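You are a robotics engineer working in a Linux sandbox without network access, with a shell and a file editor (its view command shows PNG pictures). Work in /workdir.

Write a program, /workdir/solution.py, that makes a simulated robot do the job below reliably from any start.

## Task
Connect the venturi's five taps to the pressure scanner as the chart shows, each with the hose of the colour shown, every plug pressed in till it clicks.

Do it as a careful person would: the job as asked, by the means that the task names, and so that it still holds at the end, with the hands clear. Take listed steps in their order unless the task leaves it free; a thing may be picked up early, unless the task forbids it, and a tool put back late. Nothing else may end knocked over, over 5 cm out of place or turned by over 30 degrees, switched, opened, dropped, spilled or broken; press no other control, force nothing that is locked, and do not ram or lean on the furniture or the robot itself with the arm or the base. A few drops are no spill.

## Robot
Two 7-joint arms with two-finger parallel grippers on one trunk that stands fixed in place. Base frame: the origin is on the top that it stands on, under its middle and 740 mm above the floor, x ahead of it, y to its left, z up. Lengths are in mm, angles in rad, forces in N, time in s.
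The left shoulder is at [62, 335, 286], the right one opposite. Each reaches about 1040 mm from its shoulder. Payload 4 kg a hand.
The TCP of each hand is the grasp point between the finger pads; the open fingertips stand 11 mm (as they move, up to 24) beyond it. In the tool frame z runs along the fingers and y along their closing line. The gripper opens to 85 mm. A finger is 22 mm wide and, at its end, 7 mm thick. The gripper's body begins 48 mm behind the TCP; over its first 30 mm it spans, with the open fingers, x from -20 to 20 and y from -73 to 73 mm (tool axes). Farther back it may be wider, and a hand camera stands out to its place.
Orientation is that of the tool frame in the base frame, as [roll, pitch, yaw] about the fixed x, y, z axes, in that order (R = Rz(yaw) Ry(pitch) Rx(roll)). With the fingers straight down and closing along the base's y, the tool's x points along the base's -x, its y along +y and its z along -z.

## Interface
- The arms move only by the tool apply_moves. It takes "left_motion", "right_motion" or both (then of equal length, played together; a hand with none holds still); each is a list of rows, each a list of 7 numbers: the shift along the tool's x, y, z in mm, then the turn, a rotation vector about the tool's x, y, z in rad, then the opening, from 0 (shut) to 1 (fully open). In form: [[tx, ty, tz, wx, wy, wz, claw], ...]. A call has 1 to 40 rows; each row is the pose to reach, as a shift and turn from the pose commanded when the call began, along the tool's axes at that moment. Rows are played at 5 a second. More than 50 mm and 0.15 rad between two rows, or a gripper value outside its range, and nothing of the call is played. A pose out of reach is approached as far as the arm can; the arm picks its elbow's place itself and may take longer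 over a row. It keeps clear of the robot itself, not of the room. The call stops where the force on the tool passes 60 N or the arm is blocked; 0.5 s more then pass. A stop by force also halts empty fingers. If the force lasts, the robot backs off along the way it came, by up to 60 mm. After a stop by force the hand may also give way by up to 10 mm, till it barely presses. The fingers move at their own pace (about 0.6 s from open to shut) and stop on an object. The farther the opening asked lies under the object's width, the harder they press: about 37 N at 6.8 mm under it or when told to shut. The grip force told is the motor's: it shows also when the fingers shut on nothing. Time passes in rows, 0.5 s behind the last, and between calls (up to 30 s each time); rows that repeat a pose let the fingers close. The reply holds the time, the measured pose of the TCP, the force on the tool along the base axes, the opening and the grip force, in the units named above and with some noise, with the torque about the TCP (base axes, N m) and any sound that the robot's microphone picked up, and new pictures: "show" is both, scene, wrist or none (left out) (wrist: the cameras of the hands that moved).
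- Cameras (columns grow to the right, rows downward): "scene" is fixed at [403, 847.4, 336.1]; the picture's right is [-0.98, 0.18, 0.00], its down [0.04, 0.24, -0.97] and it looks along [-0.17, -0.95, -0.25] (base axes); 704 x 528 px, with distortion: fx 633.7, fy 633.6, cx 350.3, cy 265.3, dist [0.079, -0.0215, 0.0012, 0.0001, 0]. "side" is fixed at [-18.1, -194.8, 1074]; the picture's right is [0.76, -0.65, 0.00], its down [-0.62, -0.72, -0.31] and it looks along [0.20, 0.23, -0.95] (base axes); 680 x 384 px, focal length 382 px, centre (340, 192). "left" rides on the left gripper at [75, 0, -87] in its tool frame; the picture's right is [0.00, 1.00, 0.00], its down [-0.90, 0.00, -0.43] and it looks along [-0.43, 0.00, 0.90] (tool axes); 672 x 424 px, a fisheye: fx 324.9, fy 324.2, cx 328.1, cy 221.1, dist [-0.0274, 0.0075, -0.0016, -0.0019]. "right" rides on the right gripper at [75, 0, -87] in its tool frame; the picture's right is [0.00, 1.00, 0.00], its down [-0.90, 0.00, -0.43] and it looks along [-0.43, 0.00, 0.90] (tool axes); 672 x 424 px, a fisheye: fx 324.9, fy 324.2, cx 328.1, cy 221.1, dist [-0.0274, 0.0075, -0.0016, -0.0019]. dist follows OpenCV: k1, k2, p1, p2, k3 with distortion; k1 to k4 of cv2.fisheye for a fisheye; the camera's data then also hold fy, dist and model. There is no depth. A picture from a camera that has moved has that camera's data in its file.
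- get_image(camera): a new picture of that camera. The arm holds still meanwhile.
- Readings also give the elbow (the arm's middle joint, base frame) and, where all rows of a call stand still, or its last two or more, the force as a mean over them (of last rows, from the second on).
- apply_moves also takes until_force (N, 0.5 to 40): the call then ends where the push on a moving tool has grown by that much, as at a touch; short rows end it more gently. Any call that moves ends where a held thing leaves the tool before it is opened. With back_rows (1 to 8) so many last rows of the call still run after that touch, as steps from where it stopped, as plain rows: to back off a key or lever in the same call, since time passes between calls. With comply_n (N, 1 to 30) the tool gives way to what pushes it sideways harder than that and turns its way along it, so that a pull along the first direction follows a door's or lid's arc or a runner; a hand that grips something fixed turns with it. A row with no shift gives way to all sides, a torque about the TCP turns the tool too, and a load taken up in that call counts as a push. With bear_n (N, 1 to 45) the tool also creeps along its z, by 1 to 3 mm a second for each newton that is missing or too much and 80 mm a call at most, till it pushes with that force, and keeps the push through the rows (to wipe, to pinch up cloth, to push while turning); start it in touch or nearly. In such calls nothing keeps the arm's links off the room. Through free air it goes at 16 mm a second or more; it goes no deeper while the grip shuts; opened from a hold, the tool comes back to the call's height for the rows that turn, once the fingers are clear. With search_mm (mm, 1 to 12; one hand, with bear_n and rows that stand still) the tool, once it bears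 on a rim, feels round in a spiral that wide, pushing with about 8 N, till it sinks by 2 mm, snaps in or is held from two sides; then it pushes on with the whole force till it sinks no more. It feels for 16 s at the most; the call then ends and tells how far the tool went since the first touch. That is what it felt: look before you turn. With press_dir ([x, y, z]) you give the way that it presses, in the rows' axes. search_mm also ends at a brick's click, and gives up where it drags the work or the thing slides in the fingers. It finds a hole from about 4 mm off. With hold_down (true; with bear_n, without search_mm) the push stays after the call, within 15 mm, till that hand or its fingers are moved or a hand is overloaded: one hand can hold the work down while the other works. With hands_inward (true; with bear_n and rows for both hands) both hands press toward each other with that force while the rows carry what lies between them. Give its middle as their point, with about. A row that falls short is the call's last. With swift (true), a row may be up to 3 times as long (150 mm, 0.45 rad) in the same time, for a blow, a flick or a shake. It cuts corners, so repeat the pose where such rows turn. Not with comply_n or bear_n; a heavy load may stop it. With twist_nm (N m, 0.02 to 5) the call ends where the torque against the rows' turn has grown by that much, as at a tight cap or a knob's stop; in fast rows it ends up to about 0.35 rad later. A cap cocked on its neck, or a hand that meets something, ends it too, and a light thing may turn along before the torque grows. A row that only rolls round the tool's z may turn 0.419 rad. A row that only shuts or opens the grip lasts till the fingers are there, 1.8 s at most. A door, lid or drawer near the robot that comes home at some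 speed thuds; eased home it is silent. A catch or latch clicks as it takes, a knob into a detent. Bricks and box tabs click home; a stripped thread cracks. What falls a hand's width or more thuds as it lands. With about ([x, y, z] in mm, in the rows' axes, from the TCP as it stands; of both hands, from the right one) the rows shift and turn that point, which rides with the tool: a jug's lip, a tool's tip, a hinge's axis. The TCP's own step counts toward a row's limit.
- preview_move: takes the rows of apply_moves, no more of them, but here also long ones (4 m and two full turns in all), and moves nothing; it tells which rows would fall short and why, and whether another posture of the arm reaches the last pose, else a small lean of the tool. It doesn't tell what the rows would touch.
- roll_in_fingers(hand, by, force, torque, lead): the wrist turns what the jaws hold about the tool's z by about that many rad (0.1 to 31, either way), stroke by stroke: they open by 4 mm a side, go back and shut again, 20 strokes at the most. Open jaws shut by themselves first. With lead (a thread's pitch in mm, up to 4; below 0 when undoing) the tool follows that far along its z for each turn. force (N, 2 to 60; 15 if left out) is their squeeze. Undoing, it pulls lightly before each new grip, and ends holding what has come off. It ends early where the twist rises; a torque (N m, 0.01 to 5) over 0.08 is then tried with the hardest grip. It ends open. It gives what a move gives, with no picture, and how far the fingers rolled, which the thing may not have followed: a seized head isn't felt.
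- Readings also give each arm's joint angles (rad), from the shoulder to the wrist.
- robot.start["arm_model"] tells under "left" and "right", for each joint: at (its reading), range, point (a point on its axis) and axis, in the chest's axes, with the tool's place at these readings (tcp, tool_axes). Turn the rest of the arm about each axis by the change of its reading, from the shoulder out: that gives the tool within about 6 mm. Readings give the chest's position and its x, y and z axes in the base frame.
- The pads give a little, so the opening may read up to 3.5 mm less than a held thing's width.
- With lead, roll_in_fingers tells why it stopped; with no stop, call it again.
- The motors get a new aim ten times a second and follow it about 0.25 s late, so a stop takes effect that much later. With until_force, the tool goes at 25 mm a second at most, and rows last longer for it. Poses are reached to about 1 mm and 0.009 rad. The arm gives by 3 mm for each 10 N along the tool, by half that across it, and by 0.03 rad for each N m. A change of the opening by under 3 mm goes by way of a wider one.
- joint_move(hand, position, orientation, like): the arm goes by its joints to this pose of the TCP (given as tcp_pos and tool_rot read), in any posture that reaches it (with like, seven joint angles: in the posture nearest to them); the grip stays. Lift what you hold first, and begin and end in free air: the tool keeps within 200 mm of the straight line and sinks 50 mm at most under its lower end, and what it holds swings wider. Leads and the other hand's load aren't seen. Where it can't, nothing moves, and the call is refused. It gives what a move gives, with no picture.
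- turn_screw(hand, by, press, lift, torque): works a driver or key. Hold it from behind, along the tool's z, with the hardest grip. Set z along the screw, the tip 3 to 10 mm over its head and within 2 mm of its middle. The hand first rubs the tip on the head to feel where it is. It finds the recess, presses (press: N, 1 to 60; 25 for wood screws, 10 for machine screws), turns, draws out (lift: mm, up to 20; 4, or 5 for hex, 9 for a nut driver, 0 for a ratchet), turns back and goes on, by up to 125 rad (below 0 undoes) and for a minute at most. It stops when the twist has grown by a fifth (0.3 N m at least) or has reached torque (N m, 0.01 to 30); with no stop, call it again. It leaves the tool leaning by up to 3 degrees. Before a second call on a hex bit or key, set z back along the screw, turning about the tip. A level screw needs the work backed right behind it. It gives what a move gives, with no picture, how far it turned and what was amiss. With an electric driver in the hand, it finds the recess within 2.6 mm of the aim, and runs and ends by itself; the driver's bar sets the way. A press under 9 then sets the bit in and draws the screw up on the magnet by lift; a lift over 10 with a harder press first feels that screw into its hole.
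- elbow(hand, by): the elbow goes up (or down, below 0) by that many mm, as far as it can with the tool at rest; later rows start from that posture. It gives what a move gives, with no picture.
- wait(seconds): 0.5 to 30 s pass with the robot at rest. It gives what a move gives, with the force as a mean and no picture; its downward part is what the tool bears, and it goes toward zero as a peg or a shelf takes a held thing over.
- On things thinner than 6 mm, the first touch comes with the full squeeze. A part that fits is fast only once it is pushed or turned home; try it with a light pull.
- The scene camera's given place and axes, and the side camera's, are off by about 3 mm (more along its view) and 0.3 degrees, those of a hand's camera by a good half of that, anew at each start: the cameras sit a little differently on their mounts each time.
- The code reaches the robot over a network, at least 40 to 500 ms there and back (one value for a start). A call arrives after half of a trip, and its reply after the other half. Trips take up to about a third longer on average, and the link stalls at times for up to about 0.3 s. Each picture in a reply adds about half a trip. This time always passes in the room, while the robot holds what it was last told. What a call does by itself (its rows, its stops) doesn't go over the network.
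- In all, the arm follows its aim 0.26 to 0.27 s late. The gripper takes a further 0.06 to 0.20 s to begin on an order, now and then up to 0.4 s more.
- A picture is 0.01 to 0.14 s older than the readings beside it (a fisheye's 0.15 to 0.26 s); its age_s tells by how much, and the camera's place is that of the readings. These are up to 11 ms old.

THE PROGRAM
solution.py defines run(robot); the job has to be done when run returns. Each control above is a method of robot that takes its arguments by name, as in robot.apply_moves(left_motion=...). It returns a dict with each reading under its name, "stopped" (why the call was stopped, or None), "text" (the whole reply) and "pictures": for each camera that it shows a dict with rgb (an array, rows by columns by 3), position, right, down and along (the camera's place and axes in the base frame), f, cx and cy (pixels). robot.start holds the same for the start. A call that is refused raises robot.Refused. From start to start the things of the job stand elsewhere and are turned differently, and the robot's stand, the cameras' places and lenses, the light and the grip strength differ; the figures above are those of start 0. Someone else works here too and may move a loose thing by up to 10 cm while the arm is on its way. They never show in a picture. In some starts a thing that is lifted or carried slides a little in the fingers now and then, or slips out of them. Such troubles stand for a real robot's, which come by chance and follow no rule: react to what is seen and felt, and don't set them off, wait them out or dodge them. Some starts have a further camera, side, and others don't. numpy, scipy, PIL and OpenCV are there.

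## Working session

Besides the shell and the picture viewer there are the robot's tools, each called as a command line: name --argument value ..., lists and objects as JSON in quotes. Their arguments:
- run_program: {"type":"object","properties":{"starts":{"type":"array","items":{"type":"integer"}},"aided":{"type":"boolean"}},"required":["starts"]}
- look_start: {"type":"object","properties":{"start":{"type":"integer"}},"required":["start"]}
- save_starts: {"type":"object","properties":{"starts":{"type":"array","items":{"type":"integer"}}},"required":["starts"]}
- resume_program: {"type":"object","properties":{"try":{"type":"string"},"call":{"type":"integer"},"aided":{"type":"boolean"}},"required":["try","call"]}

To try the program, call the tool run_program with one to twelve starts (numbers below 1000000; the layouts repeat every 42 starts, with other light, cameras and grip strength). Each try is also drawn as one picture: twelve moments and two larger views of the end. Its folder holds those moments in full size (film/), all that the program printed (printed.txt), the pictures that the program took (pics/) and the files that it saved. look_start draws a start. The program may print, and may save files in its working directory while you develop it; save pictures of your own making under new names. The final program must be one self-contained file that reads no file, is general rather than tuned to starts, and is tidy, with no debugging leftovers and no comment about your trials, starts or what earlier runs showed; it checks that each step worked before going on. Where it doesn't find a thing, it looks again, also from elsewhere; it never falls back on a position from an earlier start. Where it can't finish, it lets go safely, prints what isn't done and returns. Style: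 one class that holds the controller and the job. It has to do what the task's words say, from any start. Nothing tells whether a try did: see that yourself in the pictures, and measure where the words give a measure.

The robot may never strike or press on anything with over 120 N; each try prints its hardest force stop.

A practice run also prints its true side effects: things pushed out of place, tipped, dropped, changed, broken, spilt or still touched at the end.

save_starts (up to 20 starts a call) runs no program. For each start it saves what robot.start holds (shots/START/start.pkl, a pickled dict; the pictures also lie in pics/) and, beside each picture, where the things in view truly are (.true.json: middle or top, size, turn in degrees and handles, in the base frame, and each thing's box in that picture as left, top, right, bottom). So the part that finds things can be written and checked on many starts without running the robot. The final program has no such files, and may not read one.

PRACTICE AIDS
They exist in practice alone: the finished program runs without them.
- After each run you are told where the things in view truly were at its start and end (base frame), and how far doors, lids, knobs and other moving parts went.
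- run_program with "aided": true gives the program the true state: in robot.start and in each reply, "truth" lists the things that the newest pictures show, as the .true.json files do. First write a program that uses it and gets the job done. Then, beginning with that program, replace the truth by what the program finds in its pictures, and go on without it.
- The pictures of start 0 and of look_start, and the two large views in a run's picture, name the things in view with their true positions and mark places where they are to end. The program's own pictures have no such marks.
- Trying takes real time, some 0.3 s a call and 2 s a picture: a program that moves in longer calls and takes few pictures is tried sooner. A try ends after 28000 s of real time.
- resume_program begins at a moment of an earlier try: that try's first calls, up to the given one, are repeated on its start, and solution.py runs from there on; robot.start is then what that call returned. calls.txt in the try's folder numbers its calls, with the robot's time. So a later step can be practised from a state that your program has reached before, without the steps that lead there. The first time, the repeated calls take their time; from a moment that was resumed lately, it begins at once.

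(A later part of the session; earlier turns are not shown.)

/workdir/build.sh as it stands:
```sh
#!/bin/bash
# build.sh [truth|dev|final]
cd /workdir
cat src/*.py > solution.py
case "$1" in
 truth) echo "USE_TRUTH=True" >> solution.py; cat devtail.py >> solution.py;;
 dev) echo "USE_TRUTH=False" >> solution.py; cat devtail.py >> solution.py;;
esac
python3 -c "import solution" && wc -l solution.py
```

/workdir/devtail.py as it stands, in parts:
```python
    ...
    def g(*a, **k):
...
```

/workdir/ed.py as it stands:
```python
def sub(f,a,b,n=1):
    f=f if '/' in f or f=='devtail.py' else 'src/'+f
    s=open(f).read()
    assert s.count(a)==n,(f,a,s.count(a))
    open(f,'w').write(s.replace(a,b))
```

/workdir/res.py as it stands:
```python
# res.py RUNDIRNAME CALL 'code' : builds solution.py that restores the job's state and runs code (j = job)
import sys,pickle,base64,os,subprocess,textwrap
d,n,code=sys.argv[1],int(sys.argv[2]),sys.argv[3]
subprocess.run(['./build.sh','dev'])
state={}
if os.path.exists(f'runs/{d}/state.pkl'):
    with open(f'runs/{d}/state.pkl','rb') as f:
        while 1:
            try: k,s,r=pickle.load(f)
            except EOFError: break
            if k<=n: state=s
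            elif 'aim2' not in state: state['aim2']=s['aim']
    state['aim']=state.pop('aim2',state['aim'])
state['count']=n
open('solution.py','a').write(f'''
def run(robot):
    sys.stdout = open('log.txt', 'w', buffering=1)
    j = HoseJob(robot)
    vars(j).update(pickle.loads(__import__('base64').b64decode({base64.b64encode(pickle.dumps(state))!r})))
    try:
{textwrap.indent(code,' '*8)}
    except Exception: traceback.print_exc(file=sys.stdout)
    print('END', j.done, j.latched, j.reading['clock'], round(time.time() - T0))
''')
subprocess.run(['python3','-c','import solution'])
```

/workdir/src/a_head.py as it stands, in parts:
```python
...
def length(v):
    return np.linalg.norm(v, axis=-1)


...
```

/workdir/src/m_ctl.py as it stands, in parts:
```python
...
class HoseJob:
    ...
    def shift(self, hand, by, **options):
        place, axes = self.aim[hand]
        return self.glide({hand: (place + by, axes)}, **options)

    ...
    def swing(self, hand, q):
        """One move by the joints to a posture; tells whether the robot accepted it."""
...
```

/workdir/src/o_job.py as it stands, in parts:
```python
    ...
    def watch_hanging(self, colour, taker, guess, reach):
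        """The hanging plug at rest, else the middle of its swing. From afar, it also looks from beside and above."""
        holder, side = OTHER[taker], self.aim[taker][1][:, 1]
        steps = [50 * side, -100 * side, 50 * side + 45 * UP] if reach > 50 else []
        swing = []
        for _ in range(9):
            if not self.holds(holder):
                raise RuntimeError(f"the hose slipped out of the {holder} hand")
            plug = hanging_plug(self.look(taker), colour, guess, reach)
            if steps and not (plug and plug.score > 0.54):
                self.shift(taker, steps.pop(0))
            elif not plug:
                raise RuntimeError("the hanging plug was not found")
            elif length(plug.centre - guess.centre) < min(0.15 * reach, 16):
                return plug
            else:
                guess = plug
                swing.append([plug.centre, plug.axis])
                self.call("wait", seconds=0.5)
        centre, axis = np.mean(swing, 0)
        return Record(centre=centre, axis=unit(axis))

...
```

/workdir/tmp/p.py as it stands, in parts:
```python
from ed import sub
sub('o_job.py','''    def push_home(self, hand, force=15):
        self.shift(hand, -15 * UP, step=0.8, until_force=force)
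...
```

View /workdir/tmp/a.png

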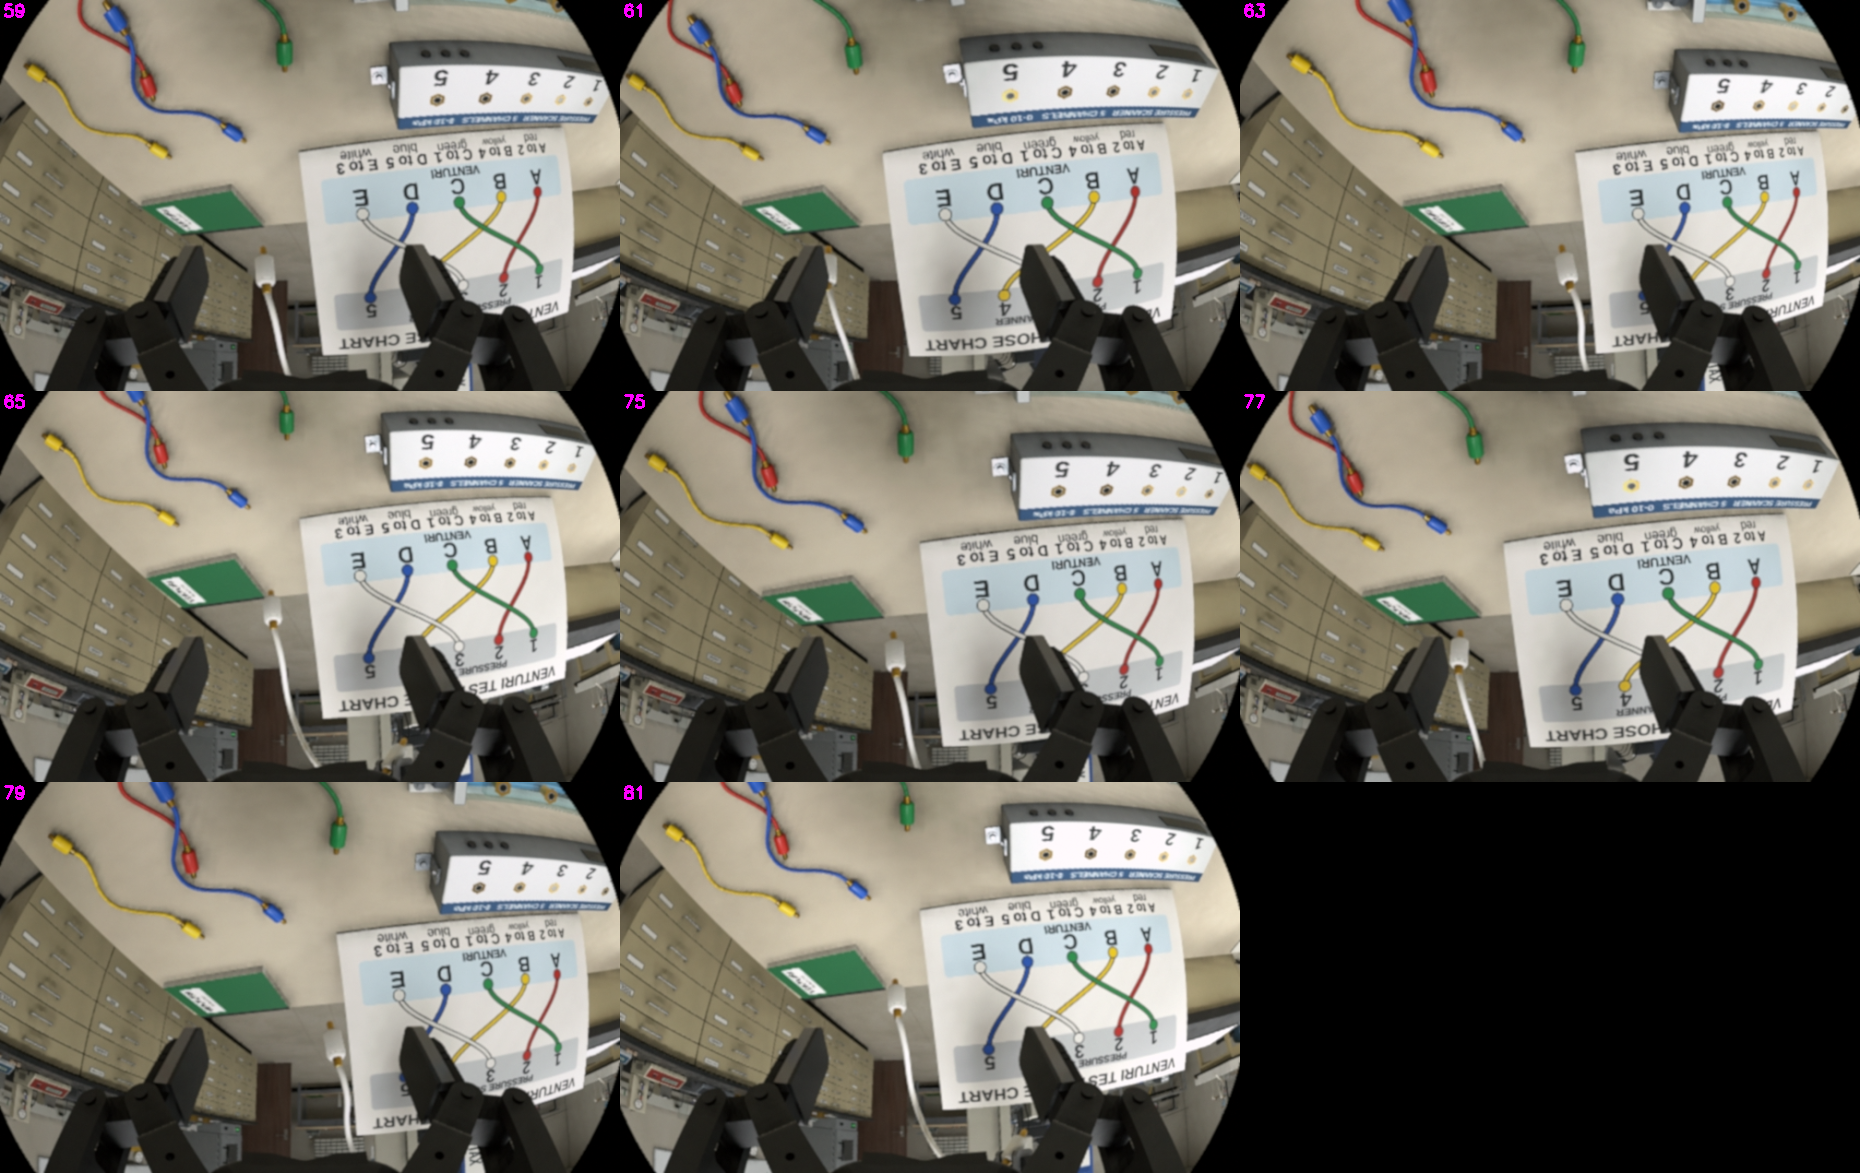

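```bash
cd /workdir && python3 - <<'E'
from ed import sub
sub('o_job.py', '''        """The hanging plug at rest, else the middle of its swing. From afar, it also looks from beside and above."""
''','''        """The hanging plug at rest, else the middle of its swing.

        From afar, it also looks from beside and above, till the plug is seen clearly or twice in the same place.
        """
''')
sub('o_job.py', '''        swing = []
''','''        glimpses, swing = [], []
''')
sub('o_job.py', '''            if steps and not (plug and plug.score > 0.54):
                self.shift(taker, steps.pop(0))
''','''            sure = plug and (plug.score > 0.54 or any(length(plug.centre - g.centre) < 12 for g in glimpses))
            if steps and not sure:
                glimpses += filter(None, [plug])
                self.shift(taker, steps.pop(0))
''')
E
./build.sh dev
grep "hanging_plug.*white" runs/035_start73/log.txt | sed 's/.*n=\([0-9]*\)}.* \([0-9]*\)\] -> /\1 \2 /' | tail -8
echo; echo "low white scores over all dev runs:"; for f in runs/0{26,27,35}_start*/log.txt; do grep "hanging_plug.*white" $f | sed 's/.*n=\([0-9]*\)}.* \([0-9]*\)\] -> /\1 \2 /; s/{.*score=//; s/}.*//; s/ (.*//' | awk -v f=$f '{s=s" "$2":"$3; if($3<0.56||$3=="None")b=1} END{if(b)print f,s}'; done
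echo; echo "held white"; for f in runs/0{26,27,35}_start*/log.txt; do grep "held_plug.*white" $f | sed 's/.* -> //; s/{.*score=//; s/}.*//; s/ (.*//' | awk -v f=$f '{s=s" "$1; if($1<0.52||$1=="None")b=1} END{if(b)print f,s}'; done
echo; echo "lying white"; for f in runs/0{26,27,35}_start*/log.txt; do grep "lying_plugs.*white\|plug_near.*white" $f | sed 's/.* -> //; s/{[^{]*score=//g; s/}//g; s/ (.*//' | tr '\n' ' ' | awk -v f=$f '/0\.4|None|\[\]/{print f,$0}'; done
```

```text
1709 solution.py
140 150 {centre=[ 313.23 -115.65  241.65] axis=[-0.38  0.21 -0.9 ] score=0.55} (0.6s)
142 150 {centre=[ 313.7  -118.58  241.96] axis=[-0.38  0.24 -0.89] score=0.56} (0.8s)
144 40 {centre=[ 327.13 -126.16  174.36] axis=[-0.4   0.14 -0.91] score=0.51} (0.3s)
146 40 {centre=[ 328.58 -128.48  175.39] axis=[-0.39  0.17 -0.91] score=0.53} (0.3s)
148 25 {centre=[ 328.78 -134.56  178.  ] axis=[-0.37  0.19 -0.91] score=0.54} (0.3s)
150 25 {centre=[ 328.85 -134.67  178.04] axis=[-0.37  0.19 -0.91] score=0.53} (0.3s)
152 15 {centre=[ 329.54 -137.49  178.28] axis=[-0.38  0.21 -0.9 ] score=0.59} (0.2s)
154 15 {centre=[ 329.64 -137.7   178.22] axis=[-0.38  0.22 -0.9 ] score=0.58} (0.2s)

low white scores over all dev runs:
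runs/027_start188/log.txt  150:0.54 150:0.54 40:0.51 40:0.51 25:0.59 25:0.59 15:0.66
runs/027_start191/log.txt  150:0.54 150:0.52 150:0.51 150:0.45 150:0.46 150:0.46 40:0.47 40:0.47 40:0.47 40:0.47 25:0.58 25:0.58 15:0.62
runs/035_start70/log.txt  150:0.63 150:0.63 40:0.63 25:0.63 15:0.64 150:0.62 150:0.62 40:0.53 25:0.57 15:0.59
runs/035_start73/log.txt  150:0.51 150:0.47 150:0.49 150:None 150:0.50 150:0.53 150:0.49 150:None 150:0.58 150:0.57 40:0.63 25:0.56 15:0.63 15:0.63 150:0.51 150:0.55 150:0.56 40:0.51 40:0.53 25:0.54 25:0.53 15:0.59 15:0.58

held white
runs/026_start140/log.txt  0.66 0.66 0.48 0.66 0.63 0.57
runs/035_start71/log.txt  0.75 0.75 0.67 0.71 0.50 0.63

lying white
runs/026_start142/log.txt [0.67 0.43] 0.76 0.78 
```

```bash
cd /workdir && for s in 71 76 81 78; do echo "== $s"; grep ">> pick\|plug_near\|lying_plugs\|plan_draw\|>> let_go\|plan_pick" runs/035_start$s/log.txt | sed 's/  = plan_pick .* -> .*behind=\([0-9]*\) index=\([0-9]*\) cost=\([0-9.]*\) crossed=\(.\).* hand=\(.\).*costs=\[ *\([0-9.]*\).*/[b\1 i\2 c\3 \4 \5 \6]/; s/  = plan_pick .* -> None.*/[None]/; s/  = lying_plugs.*//; s/  = plug_near.*/near/; s/  = plan_draw.*-> /draw /' | tr '\n' ' ' | sed 's/>> pick/\n pick/g' | cut -c1-330; echo; done
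python3 - <<'E'
import re,glob
for f in sorted(glob.glob('/workdir/runs/035_start*/log.txt')):
    ctx='';out=[]
    for l in open(f):
        if l.startswith('>>'): ctx=l.split()[1]
        for m in re.finditer(r'F\[([^\]]*)\]',l):
            F=[float(x) for x in m.group(1).split()]
            n=sum(x*x for x in F)**.5
            if n>(20 if ctx in('press_in',) else 8): out.append(f'{ctx}{l.split()[0]}:{n:.0f}')
    print(f[18:25],out)
E
```

```text
== 71

 pick [red]  [b0 i0 c0.00 F r 0.83] near near 
 pick [white]  [b0 i0 c0.19 F l 0.49] near near 
 pick [yellow]  [b0 i0 c0.00 F r 7.03] near near >> let_go [right] 
 pick [green]  [b37 i2 c7.00 F l 15.89]  [b37 i2 c7.00 F l 15.97] near near >> let_go [left] 
 pick [blue]  [b0 i0 c0.00 F l 3.43] near near 

== 76

 pick [red]  [b0 i0 c0.00 F l 1.63] near near 
 pick [white]  [b0 i0 c0.53 F l 1.26] near near 
 pick [yellow]  [b0 i0 c0.00 F r 2.92] near near 
 pick [green]  [b0 i0 c0.00 F r 7.98] near near >> let_go [right] 
 pick [blue]  [b0 i0 c0.00 F r 0.34] near near 

== 81

 pick [red]  [b0 i0 c0.00 F l 2.75] near near 
 pick [white]  [b0 i0 c0.12 F l 2.67] near near 
 pick [yellow]  [b0 i0 c0.00 F r 7.63] near near >> let_go [right] 
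 pick [green]  [b0 i0 c0.00 F l 6.49] near near >> let_go [left] 
 pick [blue]  [b0 i0 c0.00 F l 7.6] near near >> let_go [left] 

== 78

 pick [red]  [b0 i0 c0.00 F l 2.76] near near 
 pick [white]  [b0 i0 c0.12 F l 0.66] near near 
 pick [yellow]  [b0 i0 c3.43 F r 11.3] near near >> let_go [right] 
 pick [blue]  [b0 i0 c0.00 F r 4.71] near near 
 pick [green]  [b0 i0 c0.01 F r 1.07] near near 

start70 ['press_in#282:20']
start71 ['pick#257:8']
start72 []
start73 []
start74 []
start75 []
start76 []
start77 []
start78 []
start79 []
start80 []
start81 ['press_in#325:20']
```

```bash
cd /workdir && ./build.sh final && awk 'length>120' solution.py; python3 -m pyflakes solution.py 2>&1 | head; python3 - <<'E'
import ast,re
s=open('/workdir/solution.py').read(); t=ast.parse(s)
names=[n.name for n in ast.walk(t) if isinstance(n,ast.FunctionDef)]+[x.id for n in t.body if isinstance(n,ast.Assign) for tg in n.targets for x in ast.walk(tg) if isinstance(x,ast.Name)]
print('unused:',[n for n in names if len(re.findall(r'\b'+n+r'\b',s))<2])
print('classes:',[n.name for n in ast.walk(t) if isinstance(n,ast.ClassDef)], 'open(' in s, 'truth' in s, [l.strip() for l in s.splitlines() if 'print(' in l])
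E
sed -n 111,230p src/m_ctl.py; cat src/c_cam.py src/d_rig.py
```

```text
1625 solution.py
python3.13: No module named pyflakes
unused: ['__init__']
classes: ['HoseJob'] False False ['print("Setback:", trouble)', 'print("Not connected: " + ", ".join(undone) if undone else "All five hoses are connected.")']
        return self.glide({hand: (place + by, axes)}, **options)

    def grip(self, hand, width):
        self.claw[hand] = width / 85
        self.play({hand: [self.aim[hand]] * 3})

    def route(self, hand, goals, costs, floor):
        """A clear way through joint space to one of the goal postures: its corners and that goal's index."""
        arm, other, width = self.arms[hand], self.body(OTHER[hand]), self.width(hand)
        start, arches = self.joints(hand), [arch_spheres(*self.sockets[c]) for c in self.done]
        if self.held[OTHER[hand]]:
            other = np.vstack([other, hanging_spheres(*self.pose(OTHER[hand]), self.held[OTHER[hand]]) - [0, 0, 0, 25]])

        def slack(q):
            place, axes, points, _ = forward(arm, q)
            spheres = hand_spheres(place, axes, width)
            terms = [self.clearance(hand, q, width, other) - 20, (spheres[..., 2] - spheres[..., 3]).min(1) - floor,
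                     (box_distance(spheres[..., :3], self.boxes[0]) - spheres[..., 3]).min(1) - 70,
                     points[:, 3, 2] - 380, (70 if self.held[hand] else 100) - angle(axes[:, :, 2], -UP)]
            if self.held[hand]:
                hose = hanging_spheres(place, axes, self.held[hand])
                terms += [sphere_gaps(hose, np.vstack([other, arm.column, *arches])).min(1),
                          self.room_gaps(hose).min(1)]
            return np.stack(terms, 1)

        n = 120
        places = self.random.uniform([200, -330, floor + 60], [520, 330, max(floor + 200, 480)], (n, 3))
        tools = frame(self.random.normal(0, 0.45, (n, 3)) * [1, 1, 0] - UP, heading(self.random.uniform(0, 360, n)))
        stops = postures(arm, places + [0, 0.35 * arm.shoulder[1], 0], tools, (0,))[0]
        ends = np.vstack([start, goals[np.argsort(costs)[:3]]]).repeat(20, 0)
        places, tools = forward(arm, ends)[:2]
        shifted = follow(arm, ends, places + self.random.normal([40, 0, 20], 60, places.shape), tools)[0]
        stops = np.vstack([stops, shifted, self.random.normal(ends, 0.3)]).clip(arm.low + 0.1, arm.high - 0.1)
        nodes = np.vstack([start, goals, stops[(slack(stops).min(1) > 5) & (np.abs(stops[:, 5]) > WRIST_BEND)]])
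        allowed = np.minimum(slack(nodes) - 3, 0)
        weights = length((nodes[:, None] - nodes) * [1.3, 1.3, 1, 1, 0.7, 0.7, 0.5]) + 0.4
        weights += 0.5 * (nodes[:, None, 5] * nodes[:, 5] < 0)
        checked = set()
        for _ in range(1500):
            far, before = dijkstra(weights, indices=0, return_predecessors=True)
            way = [1 + int(np.argmin(far[1:1 + len(goals)] + costs))]
            if not np.isfinite(far[way[0]]):
                break
            while way[0]:
                way.insert(0, before[way[0]])
            for a, b in set(zip(way, way[1:])) - checked:
                line = np.linspace(nodes[a], nodes[b], int(weights[a, b] / 0.06))
                if (slack(line) < np.minimum(allowed[a], allowed[b])).any():
                    weights[a, b] = weights[b, a] = np.inf
                checked.add((a, b))
            if np.isfinite(weights[way[:-1], way[1:]]).all():
                return nodes[way], way[-1] - 1
        return None, None

    def travel(self, hand, goals, costs=None, floor=TRAVEL_FLOOR):
        """Takes the arm by its joints to the best of the goal postures, above the floor."""
        costs = np.zeros(len(goals)) if costs is None else np.array(costs, float)
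        if not len(goals):
            raise RuntimeError(f"out of the {hand} arm's reach")
        for stride in (1.0, 0.7, 1.3, 0.5) * 2:
            best = np.argsort(costs + 0.3 * length(goals - self.joints(hand)))[:40]
            corners, chosen = self.route(hand, goals[best], costs[best], floor)
            if corners is None:
                continue
            steps = np.vstack([np.linspace(a, b, int(np.abs(b - a).max() / stride) + 2)[1:]
                               for a, b in zip(corners, corners[1:])])
            straight = np.append(np.abs(steps[:-1, 5]) < WRIST_BEND, False)
            steps[straight, 5] = np.copysign(WRIST_BEND, steps[straight, 5])
            if all(self.swing(hand, q) for q in steps):
                return
            costs[best[chosen]] += 3
        raise RuntimeError(f"no clear way for the {hand} arm")

    def swing(self, hand, q):
        """One move by the joints to a posture; tells whether the robot accepted it."""
        place, axes = (part[0] for part in forward(self.arms[hand], q[None])[:2])
        try:
            stopped = self.call("joint_move", hand=hand, position=place.tolist(), like=q.tolist(),
                                orientation=Rotation.from_matrix(axes).as_euler("xyz").tolist())
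        except self.robot.Refused:
            return q[5] * self.joints(hand)[0, 5] < 0 and self.bend_wrist_over(hand, q)
        self.aim[hand] = self.pose(hand) if stopped else (place, axes)
        if stopped:
            raise RuntimeError(f"the {hand} arm was stopped on its way")
        return True

    def bend_wrist_over(self, hand, q):
        """Goes by rows to a posture with the wrist bent the other way; tells whether the arm followed."""
        places, axes = forward(self.arms[hand], np.linspace(self.joints(hand)[0], q, 40))[:2]
        if self.play({hand: list(zip(places, axes))}):
            raise RuntimeError(f"the {hand} arm was stopped on its way")
        return np.abs(self.joints(hand) - q).max() < 0.5

    def view_from(self, hand, eye, target, top=None):
        """Takes a picture of the target from as near to eye as the arm can, the picture's top toward a heading."""
        n = 240
        offsets = self.random.normal(0, 1, (n, 3)) * [1, 1, 0.4] * np.linspace(0, 90, n)[:, None]
        tops = self.random.uniform(0, 360, n)
        q, owner = postures(self.arms[hand], *camera_poses(eye + offsets, target, heading(tops)), (-30, 0, 30))
        costs = length(offsets)[owner] / 25 + 4 * shortfall(joint_room(self.arms[hand], q), 0.4)
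        if top is not None:
            costs += (angle(heading(tops[owner]), heading(top)) / 25) ** 2
        spheres = arm_spheres(self.arms[hand], q, self.width(hand))
        clear = ((self.clearance(hand, q, self.width(hand), self.body(OTHER[hand])) > 25)
                 & ((spheres[..., 2] - spheres[..., 3]).min(1) > TRAVEL_FLOOR))
        self.travel(hand, q[clear], costs[clear])
        self.call("wait", seconds=0.5)
        return self.look(hand)

    def park(self, hand):
        """Takes an empty hand out of the other's way, to its own side."""
        arm = self.arms[hand]
        places = np.tile([330.0, 1.55 * arm.shoulder[1], 380.0], (12, 1))
        if length(self.pose(hand)[0] - places[0]) > 20:
            q, _ = postures(arm, places, frame(-UP, heading(np.arange(0, 360, 30.0))), (0,))
            self.travel(hand, q, 4 * shortfall(joint_room(arm, q), 0.4))

# ---------------------------------------------------------------- the hand cameras

CAMERA_PLACE = np.array([75.0, 0.0, -87.0])
CAMERA_AXES = frame([-0.43, 0.0, 0.903], [0.0, 1.0, 0.0])
AIM_AXES = frame([-0.26, 0.0, 0.966], [0.0, 1.0, 0.0])  # through the middle of what the fingers leave free


def project(view, points):
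    """Where points show in a fisheye picture."""
    local = (points - view.place) @ view.axes
    off = length(local[..., :2]) + 1e-9
    theta = np.minimum(np.arctan2(off, local[..., 2]), 1.4)
    bent = theta * np.polyval([*view.dist[3::-1], 1], theta ** 2)
    return local[..., :2] * (bent / off)[..., None] * view.focal + view.centre


def sample(image, pixels):
    """The image's values at pixel positions (..., 2); zero outside it."""
    flat = pixels.reshape(-1, 2).astype(np.float32)
    grid = np.pad(flat, ((0, -len(flat) % 1024), (0, 0))).reshape(-1, 1024, 2)
    values = cv2.remap(image, grid, None, cv2.INTER_LINEAR)
    return values.reshape((-1,) + image.shape[2:])[:len(flat)].reshape(pixels.shape[:-1] + image.shape[2:])


def level_grid(xs, ys, z):
    x, y = np.meshgrid(xs, ys, indexing="ij")
    return np.stack([x, y, np.full(x.shape, z)], -1).astype(float)


def camera_poses(eye, target, ups):
    """Tool poses that put the camera at eye, looking at target, with the picture's top toward each of ups."""
    along = unit(np.subtract(target, eye))
    axes = frame(along, np.cross(along, ups)) @ AIM_AXES.T
    return eye - axes @ CAMERA_PLACE, axes


def remount(view, error):
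    """The view with its camera shifted and turned on its mount (along its own axes) from the given pose."""
    place, axes = view.given
    return Record(**{**vars(view), "place": place + axes @ error[:3], "axes": axes @ turn(error[3:])})


def make_view(picture, hand, error, white, tools, other_arm):
    """A picture with its camera and a mask of the pixels that the robot doesn't hide."""
    place, axes, _ = tools[hand]
    given = place + axes @ CAMERA_PLACE, axes @ CAMERA_AXES
    view = remount(Record(hand=hand, rgb=(picture["rgb"] / white).astype(np.float32), given=given, tools=tools,
                          dist=picture["dist"], focal=np.array([picture["f"], picture["fy"]]),
                          centre=np.array([picture["cx"], picture["cy"]])), error)
    mask = np.zeros(view.rgb.shape[:2], np.uint8)
    for *centre, radius in np.vstack([hand_spheres(*tools[hand])[:32], other_arm]):
        distance = length(centre - view.place)
        if angle(centre - view.place, view.axes[:, 2]) < 75:
            size = view.focal[0] * np.arcsin(min(radius / distance, 1))
            cv2.circle(mask, project(view, np.array(centre)).astype(int).tolist(), int(size + 3), 1, -1)
    rows, columns = np.indices(mask.shape)
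    inside = np.hypot(columns - view.centre[0], rows - view.centre[1]) < 1.03 * view.focal[0]
    view.open = ((mask == 0) & inside).astype(np.float32)
    return view


# ---------------------------------------------------------------- the sockets and the chart

SOCKET_PITCH, SOCKET_ROWS, SOCKET_HEIGHT = 55.0, 120.0, 50.0
CHART_SLOPE, CHART_PITCH, CHART_ROWS = np.radians(62), 67.2, (101.0, 215.0)
HUES = {"red": (0.80, 0.17, 0.16), "yellow": (0.93, 0.76, 0.14), "green": (0.23, 0.56, 0.27),
        "blue": (0.16, 0.32, 0.72), "white": (1.0, 1.0, 1.0)}


def saturation(rgb):
    return (rgb.max(-1) - rgb.min(-1)) / (rgb.max(-1) + 15)


def ring_mean(image, inner, outer, step):
    r = np.hypot(*np.mgrid[-26:27, -26:27]) * step
    kernel = np.clip((outer - r) / step + 0.5, 0, 1) - np.clip((inner - r) / step + 0.5, 0, 1)
    return cv2.filter2D(image, -1, (kernel / kernel.sum()).astype(np.float32))


def socket_likeness(view, grid, step):
    """How much each point of a level grid looks like a brass ring round a dark bore."""
    pixels = project(view, grid)
    rgb = sample(view.rgb, pixels)
    brass = (rgb[..., :2].min(-1) - rgb[..., 2]).clip(0) / (rgb.max(-1) + 30)
    light = np.log(rgb[..., 0] + 30)
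    ring = ring_mean(brass, 4.5, 7, step) - ring_mean(brass, 9, 12, step)
    bore = ring_mean(light, 3.8, 6, step) - ring_mean(light, -1, 3, step)
    seen = ring_mean(sample(view.open, pixels), -1, 11, step) > 0.99
    return np.sqrt(ring.clip(0) * bore.clip(0)) * seen


def row_points(x, y, z, yaw):
    """Five sockets, first to last, in a row that faces away from the heading yaw."""
    return np.array([x, y, z]) + np.outer(np.arange(-2, 3) * SOCKET_PITCH, heading(yaw - 90))


def find_rows(views):
    """The row of taps and the row of ports, each as x, y, z, yaw; None if they are not in view."""
    grid = level_grid(np.arange(40, 560), np.arange(-200, 560), SOCKET_HEIGHT)
    likeness = cv2.dilate(np.max([socket_likeness(v, grid, 1.0) for v in views], 0).clip(0, 0.2), np.ones((3, 3)))
    best = 0, None, None
    for yaw in np.arange(-45, 45.1, 0.75):
        offsets = np.vstack([row_points(*heading(yaw) * s * SOCKET_ROWS / 2, yaw) for s in (-1, 1)])
        total = sum(np.roll(likeness, -np.round(o[:2]).astype(int), (0, 1)) for o in offsets)
        _, score, _, (column, row) = cv2.minMaxLoc(cv2.GaussianBlur(total, (0, 0), 1.5))
        if score > best[0]:
            best = score, grid[row, column], yaw
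    score, middle, yaw = best
    if score < 1.5:
        return None
    view = views[-1]
    beside = [row_points(*middle + heading(yaw) * s * SOCKET_ROWS / 2 + heading(yaw + 90) * 20, yaw) for s in (-1, 1)]
    near, far = (np.median(sample(view.rgb, project(view, p))[:, 0]) for p in beside)
    yaw += 0 if far > near else 180
    return np.array([[*middle + heading(yaw) * s * SOCKET_ROWS / 2, yaw] for s in (-1, 1)])


def socket_pixel(view, socket):
    """Where a socket that is expected at a point shows in the picture; None if it is hidden or in glare."""
    span = np.arange(-40, 41) * 0.5
    likeness = socket_likeness(view, level_grid(socket[0] + span, socket[1] + span, socket[2]), 0.5)[26:55, 26:55]
    if likeness.max() < 0.12:
        return None
    offset = (np.array(ndimage.center_of_mass((likeness - 0.7 * likeness.max()).clip(0))) - 14) * 0.5
    return project(view, socket + [*offset, 0])


def adjust_rows(views, rows):
    """Fits both rows and the cameras' mounts to the pictures: rows, mount errors, and how often each socket agreed."""
    def sockets(x):
        return np.vstack([row_points(*x[:4]), row_points(*x[4:8])])

    def misses(x):
        moved = [remount(v, x[8:].reshape(2, 6)[HANDS.index(v.hand)]) for v in views]
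        return np.array([project(moved[i], sockets(x)[k]) - pixel for i, k, pixel in sightings])

    first = np.r_[rows.ravel(), np.zeros(12)]
    spread = np.r_[[50, 50, 0.6, 10] * 2, [1.5, 1.5, 2.5, 0.003, 0.003, 0.003] * 2]
    sightings = [(i, k, socket_pixel(v, s)) for i, v in enumerate(views) for k, s in enumerate(sockets(first))]
    sightings = [s for s in sightings if s[2] is not None]
    x = least_squares(lambda x: np.r_[misses(x).ravel() / 0.4, (x - first) / spread], first,
                      loss="soft_l1", x_scale=spread).x
    agreed = np.bincount([k for (_, k, _), m in zip(sightings, misses(x)) if length(m) < 1.2], minlength=10)
    return x[:8].reshape(2, 4), dict(zip(HANDS, x[8:].reshape(2, 6))), agreed


def chart_axes(yaw):
    """The chart's axes as columns: into the board, to its left, up along it."""
    return frame(heading(yaw) * np.cos(CHART_SLOPE) + UP * np.sin(CHART_SLOPE), heading(yaw))


def chart_box(foot, yaw, half_width=212.0):
    axes = chart_axes(yaw)
    return foot + axes @ [50, 0, 150], axes, np.array([51.0, half_width, 153.0])


def chart_dots(yaw, outward=0.0, sideways=0.0):
    """The dots of the taps, then of the ports, from the middle of the chart's lower edge."""
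    return np.array([(0, (2 - i) * CHART_PITCH + sideways, row + side * outward)
                     for row, side in zip(CHART_ROWS, (-1, 1)) for i in range(5)]) @ chart_axes(yaw).T


def name_colours(samples):
    """Shares the five colours out among five samples; None unless each is clearly its own."""
    apart = angle(samples[:, None], np.array([HUES[c] for c in COLOURS]))
    names = linear_sum_assignment(apart)[1]
    if (names != apart.argmin(1)).any() or apart.min(1).max() > 16 or samples.max(1).min() < 0.3 * samples.max():
        return None
    return [COLOURS[i] for i in names]


def read_chart(view):
    """The chart's foot, its heading and {colour: (tap, port)}; None if it can't be read in this picture."""
    ink = cv2.GaussianBlur(saturation(view.rgb).clip(0, 0.6) * view.open, (0, 0), 2)

    def best_of(xs, ys, yaws):
        feet = level_grid(xs, ys, 0).reshape(-1, 1, 3)
        found = []
        for yaw in yaws:
            on, *off = (sample(ink, project(view, feet + chart_dots(yaw, *o))) for o in ((0, 0), (9, 12), (9, -12)))
            score = (on - np.maximum(*off)).sum(1)
            found.append((score.max(), *feet[score.argmax(), 0, :2], yaw))
        return max(found)[1:]

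    x, y, yaw = best_of(np.arange(300, 620, 4), np.arange(-60, 460, 5), np.arange(-30, 31, 3.0))
    x, y, yaw = best_of(x + np.arange(-6, 7), y + np.arange(-6, 7), yaw + np.arange(-3, 3.1, 0.5))
    foot = np.array([x, y, 0])
    pixels = project(view, foot + chart_dots(yaw))
    taps, ports = map(name_colours, sample(cv2.GaussianBlur(view.rgb, (0, 0), 1.2), pixels).reshape(2, 5, 3))
    if taps is None or ports is None or sample(view.open, pixels).min() < 1:
        return None
    return foot, yaw, {c: (taps.index(c), ports.index(c)) for c in COLOURS}


def scanner_white(views, ports):
    """A camera's colour cast, from the scanner's white top between the ports."""
    pixels = [project(v, (ports[1:] + ports[:-1]) / 2) for v in views]
    seen = np.vstack([sample(v.rgb, p)[sample(v.open, p) == 1] for v, p in zip(views, pixels)])
    return np.median(seen / seen.mean(1, keepdims=True), 0)
```

```bash
cd /workdir && for f in runs/0{17,18,22,26,27}_start*/log.txt; do n=$(grep -c "apply . \[.* w[2-8]\.[0-9] " $f); d=$(grep -c plan_draw $f); s=$(echo $f | sed 's/.*start\([0-9]*\).*/\1/'); [ $n -gt 0 -o $d -gt 0 ] && echo "$f layout $((s%42)) tube=$n draw=$d"; done; ls runs | sed 's/.*start//' | sort -n | uniq | tr '\n' ' '; python3 res.py 035_start73 58 'p = j.watch_hanging("white", "right", Record(centre=j.meeting.spot, axis=-UP), 150); print(p)'
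```

```text
runs/017_start23/log.txt layout 23 tube=6 draw=0
runs/018_start44/log.txt layout 2 tube=4 draw=0
runs/018_start65/log.txt layout 23 tube=7 draw=0
runs/022_start86/log.txt layout 2 tube=4 draw=0
runs/022_start87/log.txt layout 3 tube=4 draw=0
runs/022_start96/log.txt layout 12 tube=4 draw=0
runs/026_start129/log.txt layout 3 tube=6 draw=1
runs/026_start145/log.txt layout 19 tube=0 draw=1
runs/027_start177/log.txt layout 9 tube=4 draw=0
runs/027_start180/log.txt layout 12 tube=4 draw=0
runs/027_start191/log.txt layout 23 tube=4 draw=0
0 1 2 3 4 5 6 7 8 9 10 11 12 13 14 15 16 17 18 19 20 21 22 23 24 25 26 27 28 29 30 31 32 33 34 35 36 37 38 39 42 44 45 46 47 48 52 53 54 55 56 57 65 66 70 71 72 73 74 75 76 77 78 79 80 81 86 87 88 89 90 94 95 96 97 98 100 101 128 129 130 132 139 140 142 143 145 147 148 150 168 169 173 175 176 177 180 183 188 191 194 195 1709 solution.py
```

resume_program --try "035_start73" --call 58

```text
start 73: the program ran to its end; ended at 160 s after 7 calls; force stops 0; side effects: vt white hose b is still touched; picture: runs/036_start73/film.png
truly, at the start (base frame, mm): red pressure hose middle [206.0, -245.0, 4.0]; red hose plug middle [106.0, -186.0, 8.0], turned -108.0 degrees; red hose plug middle [322.0, -249.0, 9.0], turned -105.0 degrees; yellow pressure hose middle [335.0, -370.0, 4.0]; yellow hose plug middle [219.0, -389.0, 8.0], turned -68.0 degrees; yellow hose plug middle [430.0, -302.0, 8.0], turned -68.0 degrees; green pressure hose middle [213.0, -93.0, 4.0]; green hose plug middle [108.0, -40.0, 8.0], turned -103.0 degrees; green hose plug middle [330.0, -92.0, 8.0], turned -103.0 degrees; blue pressure hose middle [334.0, -244.0, 6.0]; blue hose plug middle [221.0, -234.0, 9.0], turned -85.0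 degrees; blue hose plug middle [428.0, -182.0, 8.0], turned -67.0 degrees; white pressure hose middle [382.0, -183.0, 4.0]; white hose plug middle [272.0, -174.0, 8.0], turned -83.0 degrees; white hose plug middle [498.0, -146.0, 8.0], turned -83.0 degrees; hose chart middle [577.0, 99.0, 133.0], turned -89.0 degrees
truly, at the end (base frame, mm): red pressure hose middle [206.0, -245.0, 4.0]; red hose plug middle [106.0, -186.0, 8.0], turned -108.0 degrees; red hose plug middle [322.0, -249.0, 9.0], turned -105.0 degrees; yellow pressure hose middle [335.0, -370.0, 4.0]; yellow hose plug middle [219.0, -389.0, 8.0], turned -68.0 degrees; yellow hose plug middle [430.0, -302.0, 8.0], turned -68.0 degrees; green pressure hose middle [213.0, -93.0, 4.0]; green hose plug middle [108.0, -40.0, 8.0], turned -103.0 degrees; green hose plug middle [330.0, -92.0, 8.0], turned -103.0 degrees; blue pressure hose middle [334.0, -244.0, 6.0]; blue hose plug middle [221.0, -234.0, 9.0], turned -86.0 degrees; blue hose plug middle [428.0, -182.0, 8.0], turned -67.0 degrees; white pressure hose middle [433.0, -91.0, 291.0]; white hose plug middle [409.0, -122.0, 183.0], turned -16.0 degrees; white hose plug middle [467.0, -17.0, 320.0], turned -42.0 degrees; hose chart middle [577.0, 99.0, 133.0], turned -89.0 degrees
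```

```bash
cd /workdir && cut -c1-220 runs/036_start73/log.txt; ./build.sh dev; rm -rf old/src037; cp -r src old/src037
```

```text
  = hanging_plug [{hand=right n=59} white {centre=[400. -90. 180.] axis=[-0. -0. -1.]} 150] -> {centre=[ 407.76 -125.15  191.87] axis=[ 0.18 -0.18 -0.97] score=0.51} (0.8s)
#60 154s apply r [295.8 -16.6 231.3] F[-0.  0.  0.] w85.2   
  = hanging_plug [{hand=right n=61} white {centre=[400. -90. 180.] axis=[-0. -0. -1.]} 150] -> {centre=[ 454.62 -152.67  174.12] axis=[-0.04 -0.17 -0.98] score=0.44} (0.9s)
#62 157s apply r [ 273.8 -114.2  232.4] F[0. 0. 0.] w85.2   
  = hanging_plug [{hand=right n=63} white {centre=[400. -90. 180.] axis=[-0. -0. -1.]} 150] -> {centre=[ 413.87 -121.8   187.86] axis=[ 0.17 -0.17 -0.97] score=0.49} (0.9s)
#64 159s wait   
  = hanging_plug [{hand=right n=65} white {centre=[ 413.87 -121.8   187.86] axis=[ 0.17 -0.17 -0.97] score=0.49} 150] -> {centre=[ 408.86 -120.99  189.39] axis=[ 0.2  -0.17 -0.96] score=0.50} (0.8s)
namespace(centre=array([ 408.86, -120.99,  189.39]), axis=array([ 0.2 , -0.17, -0.96]), score=np.float32(0.50191057))
END [] 0 159.3 219
1709 solution.py
```

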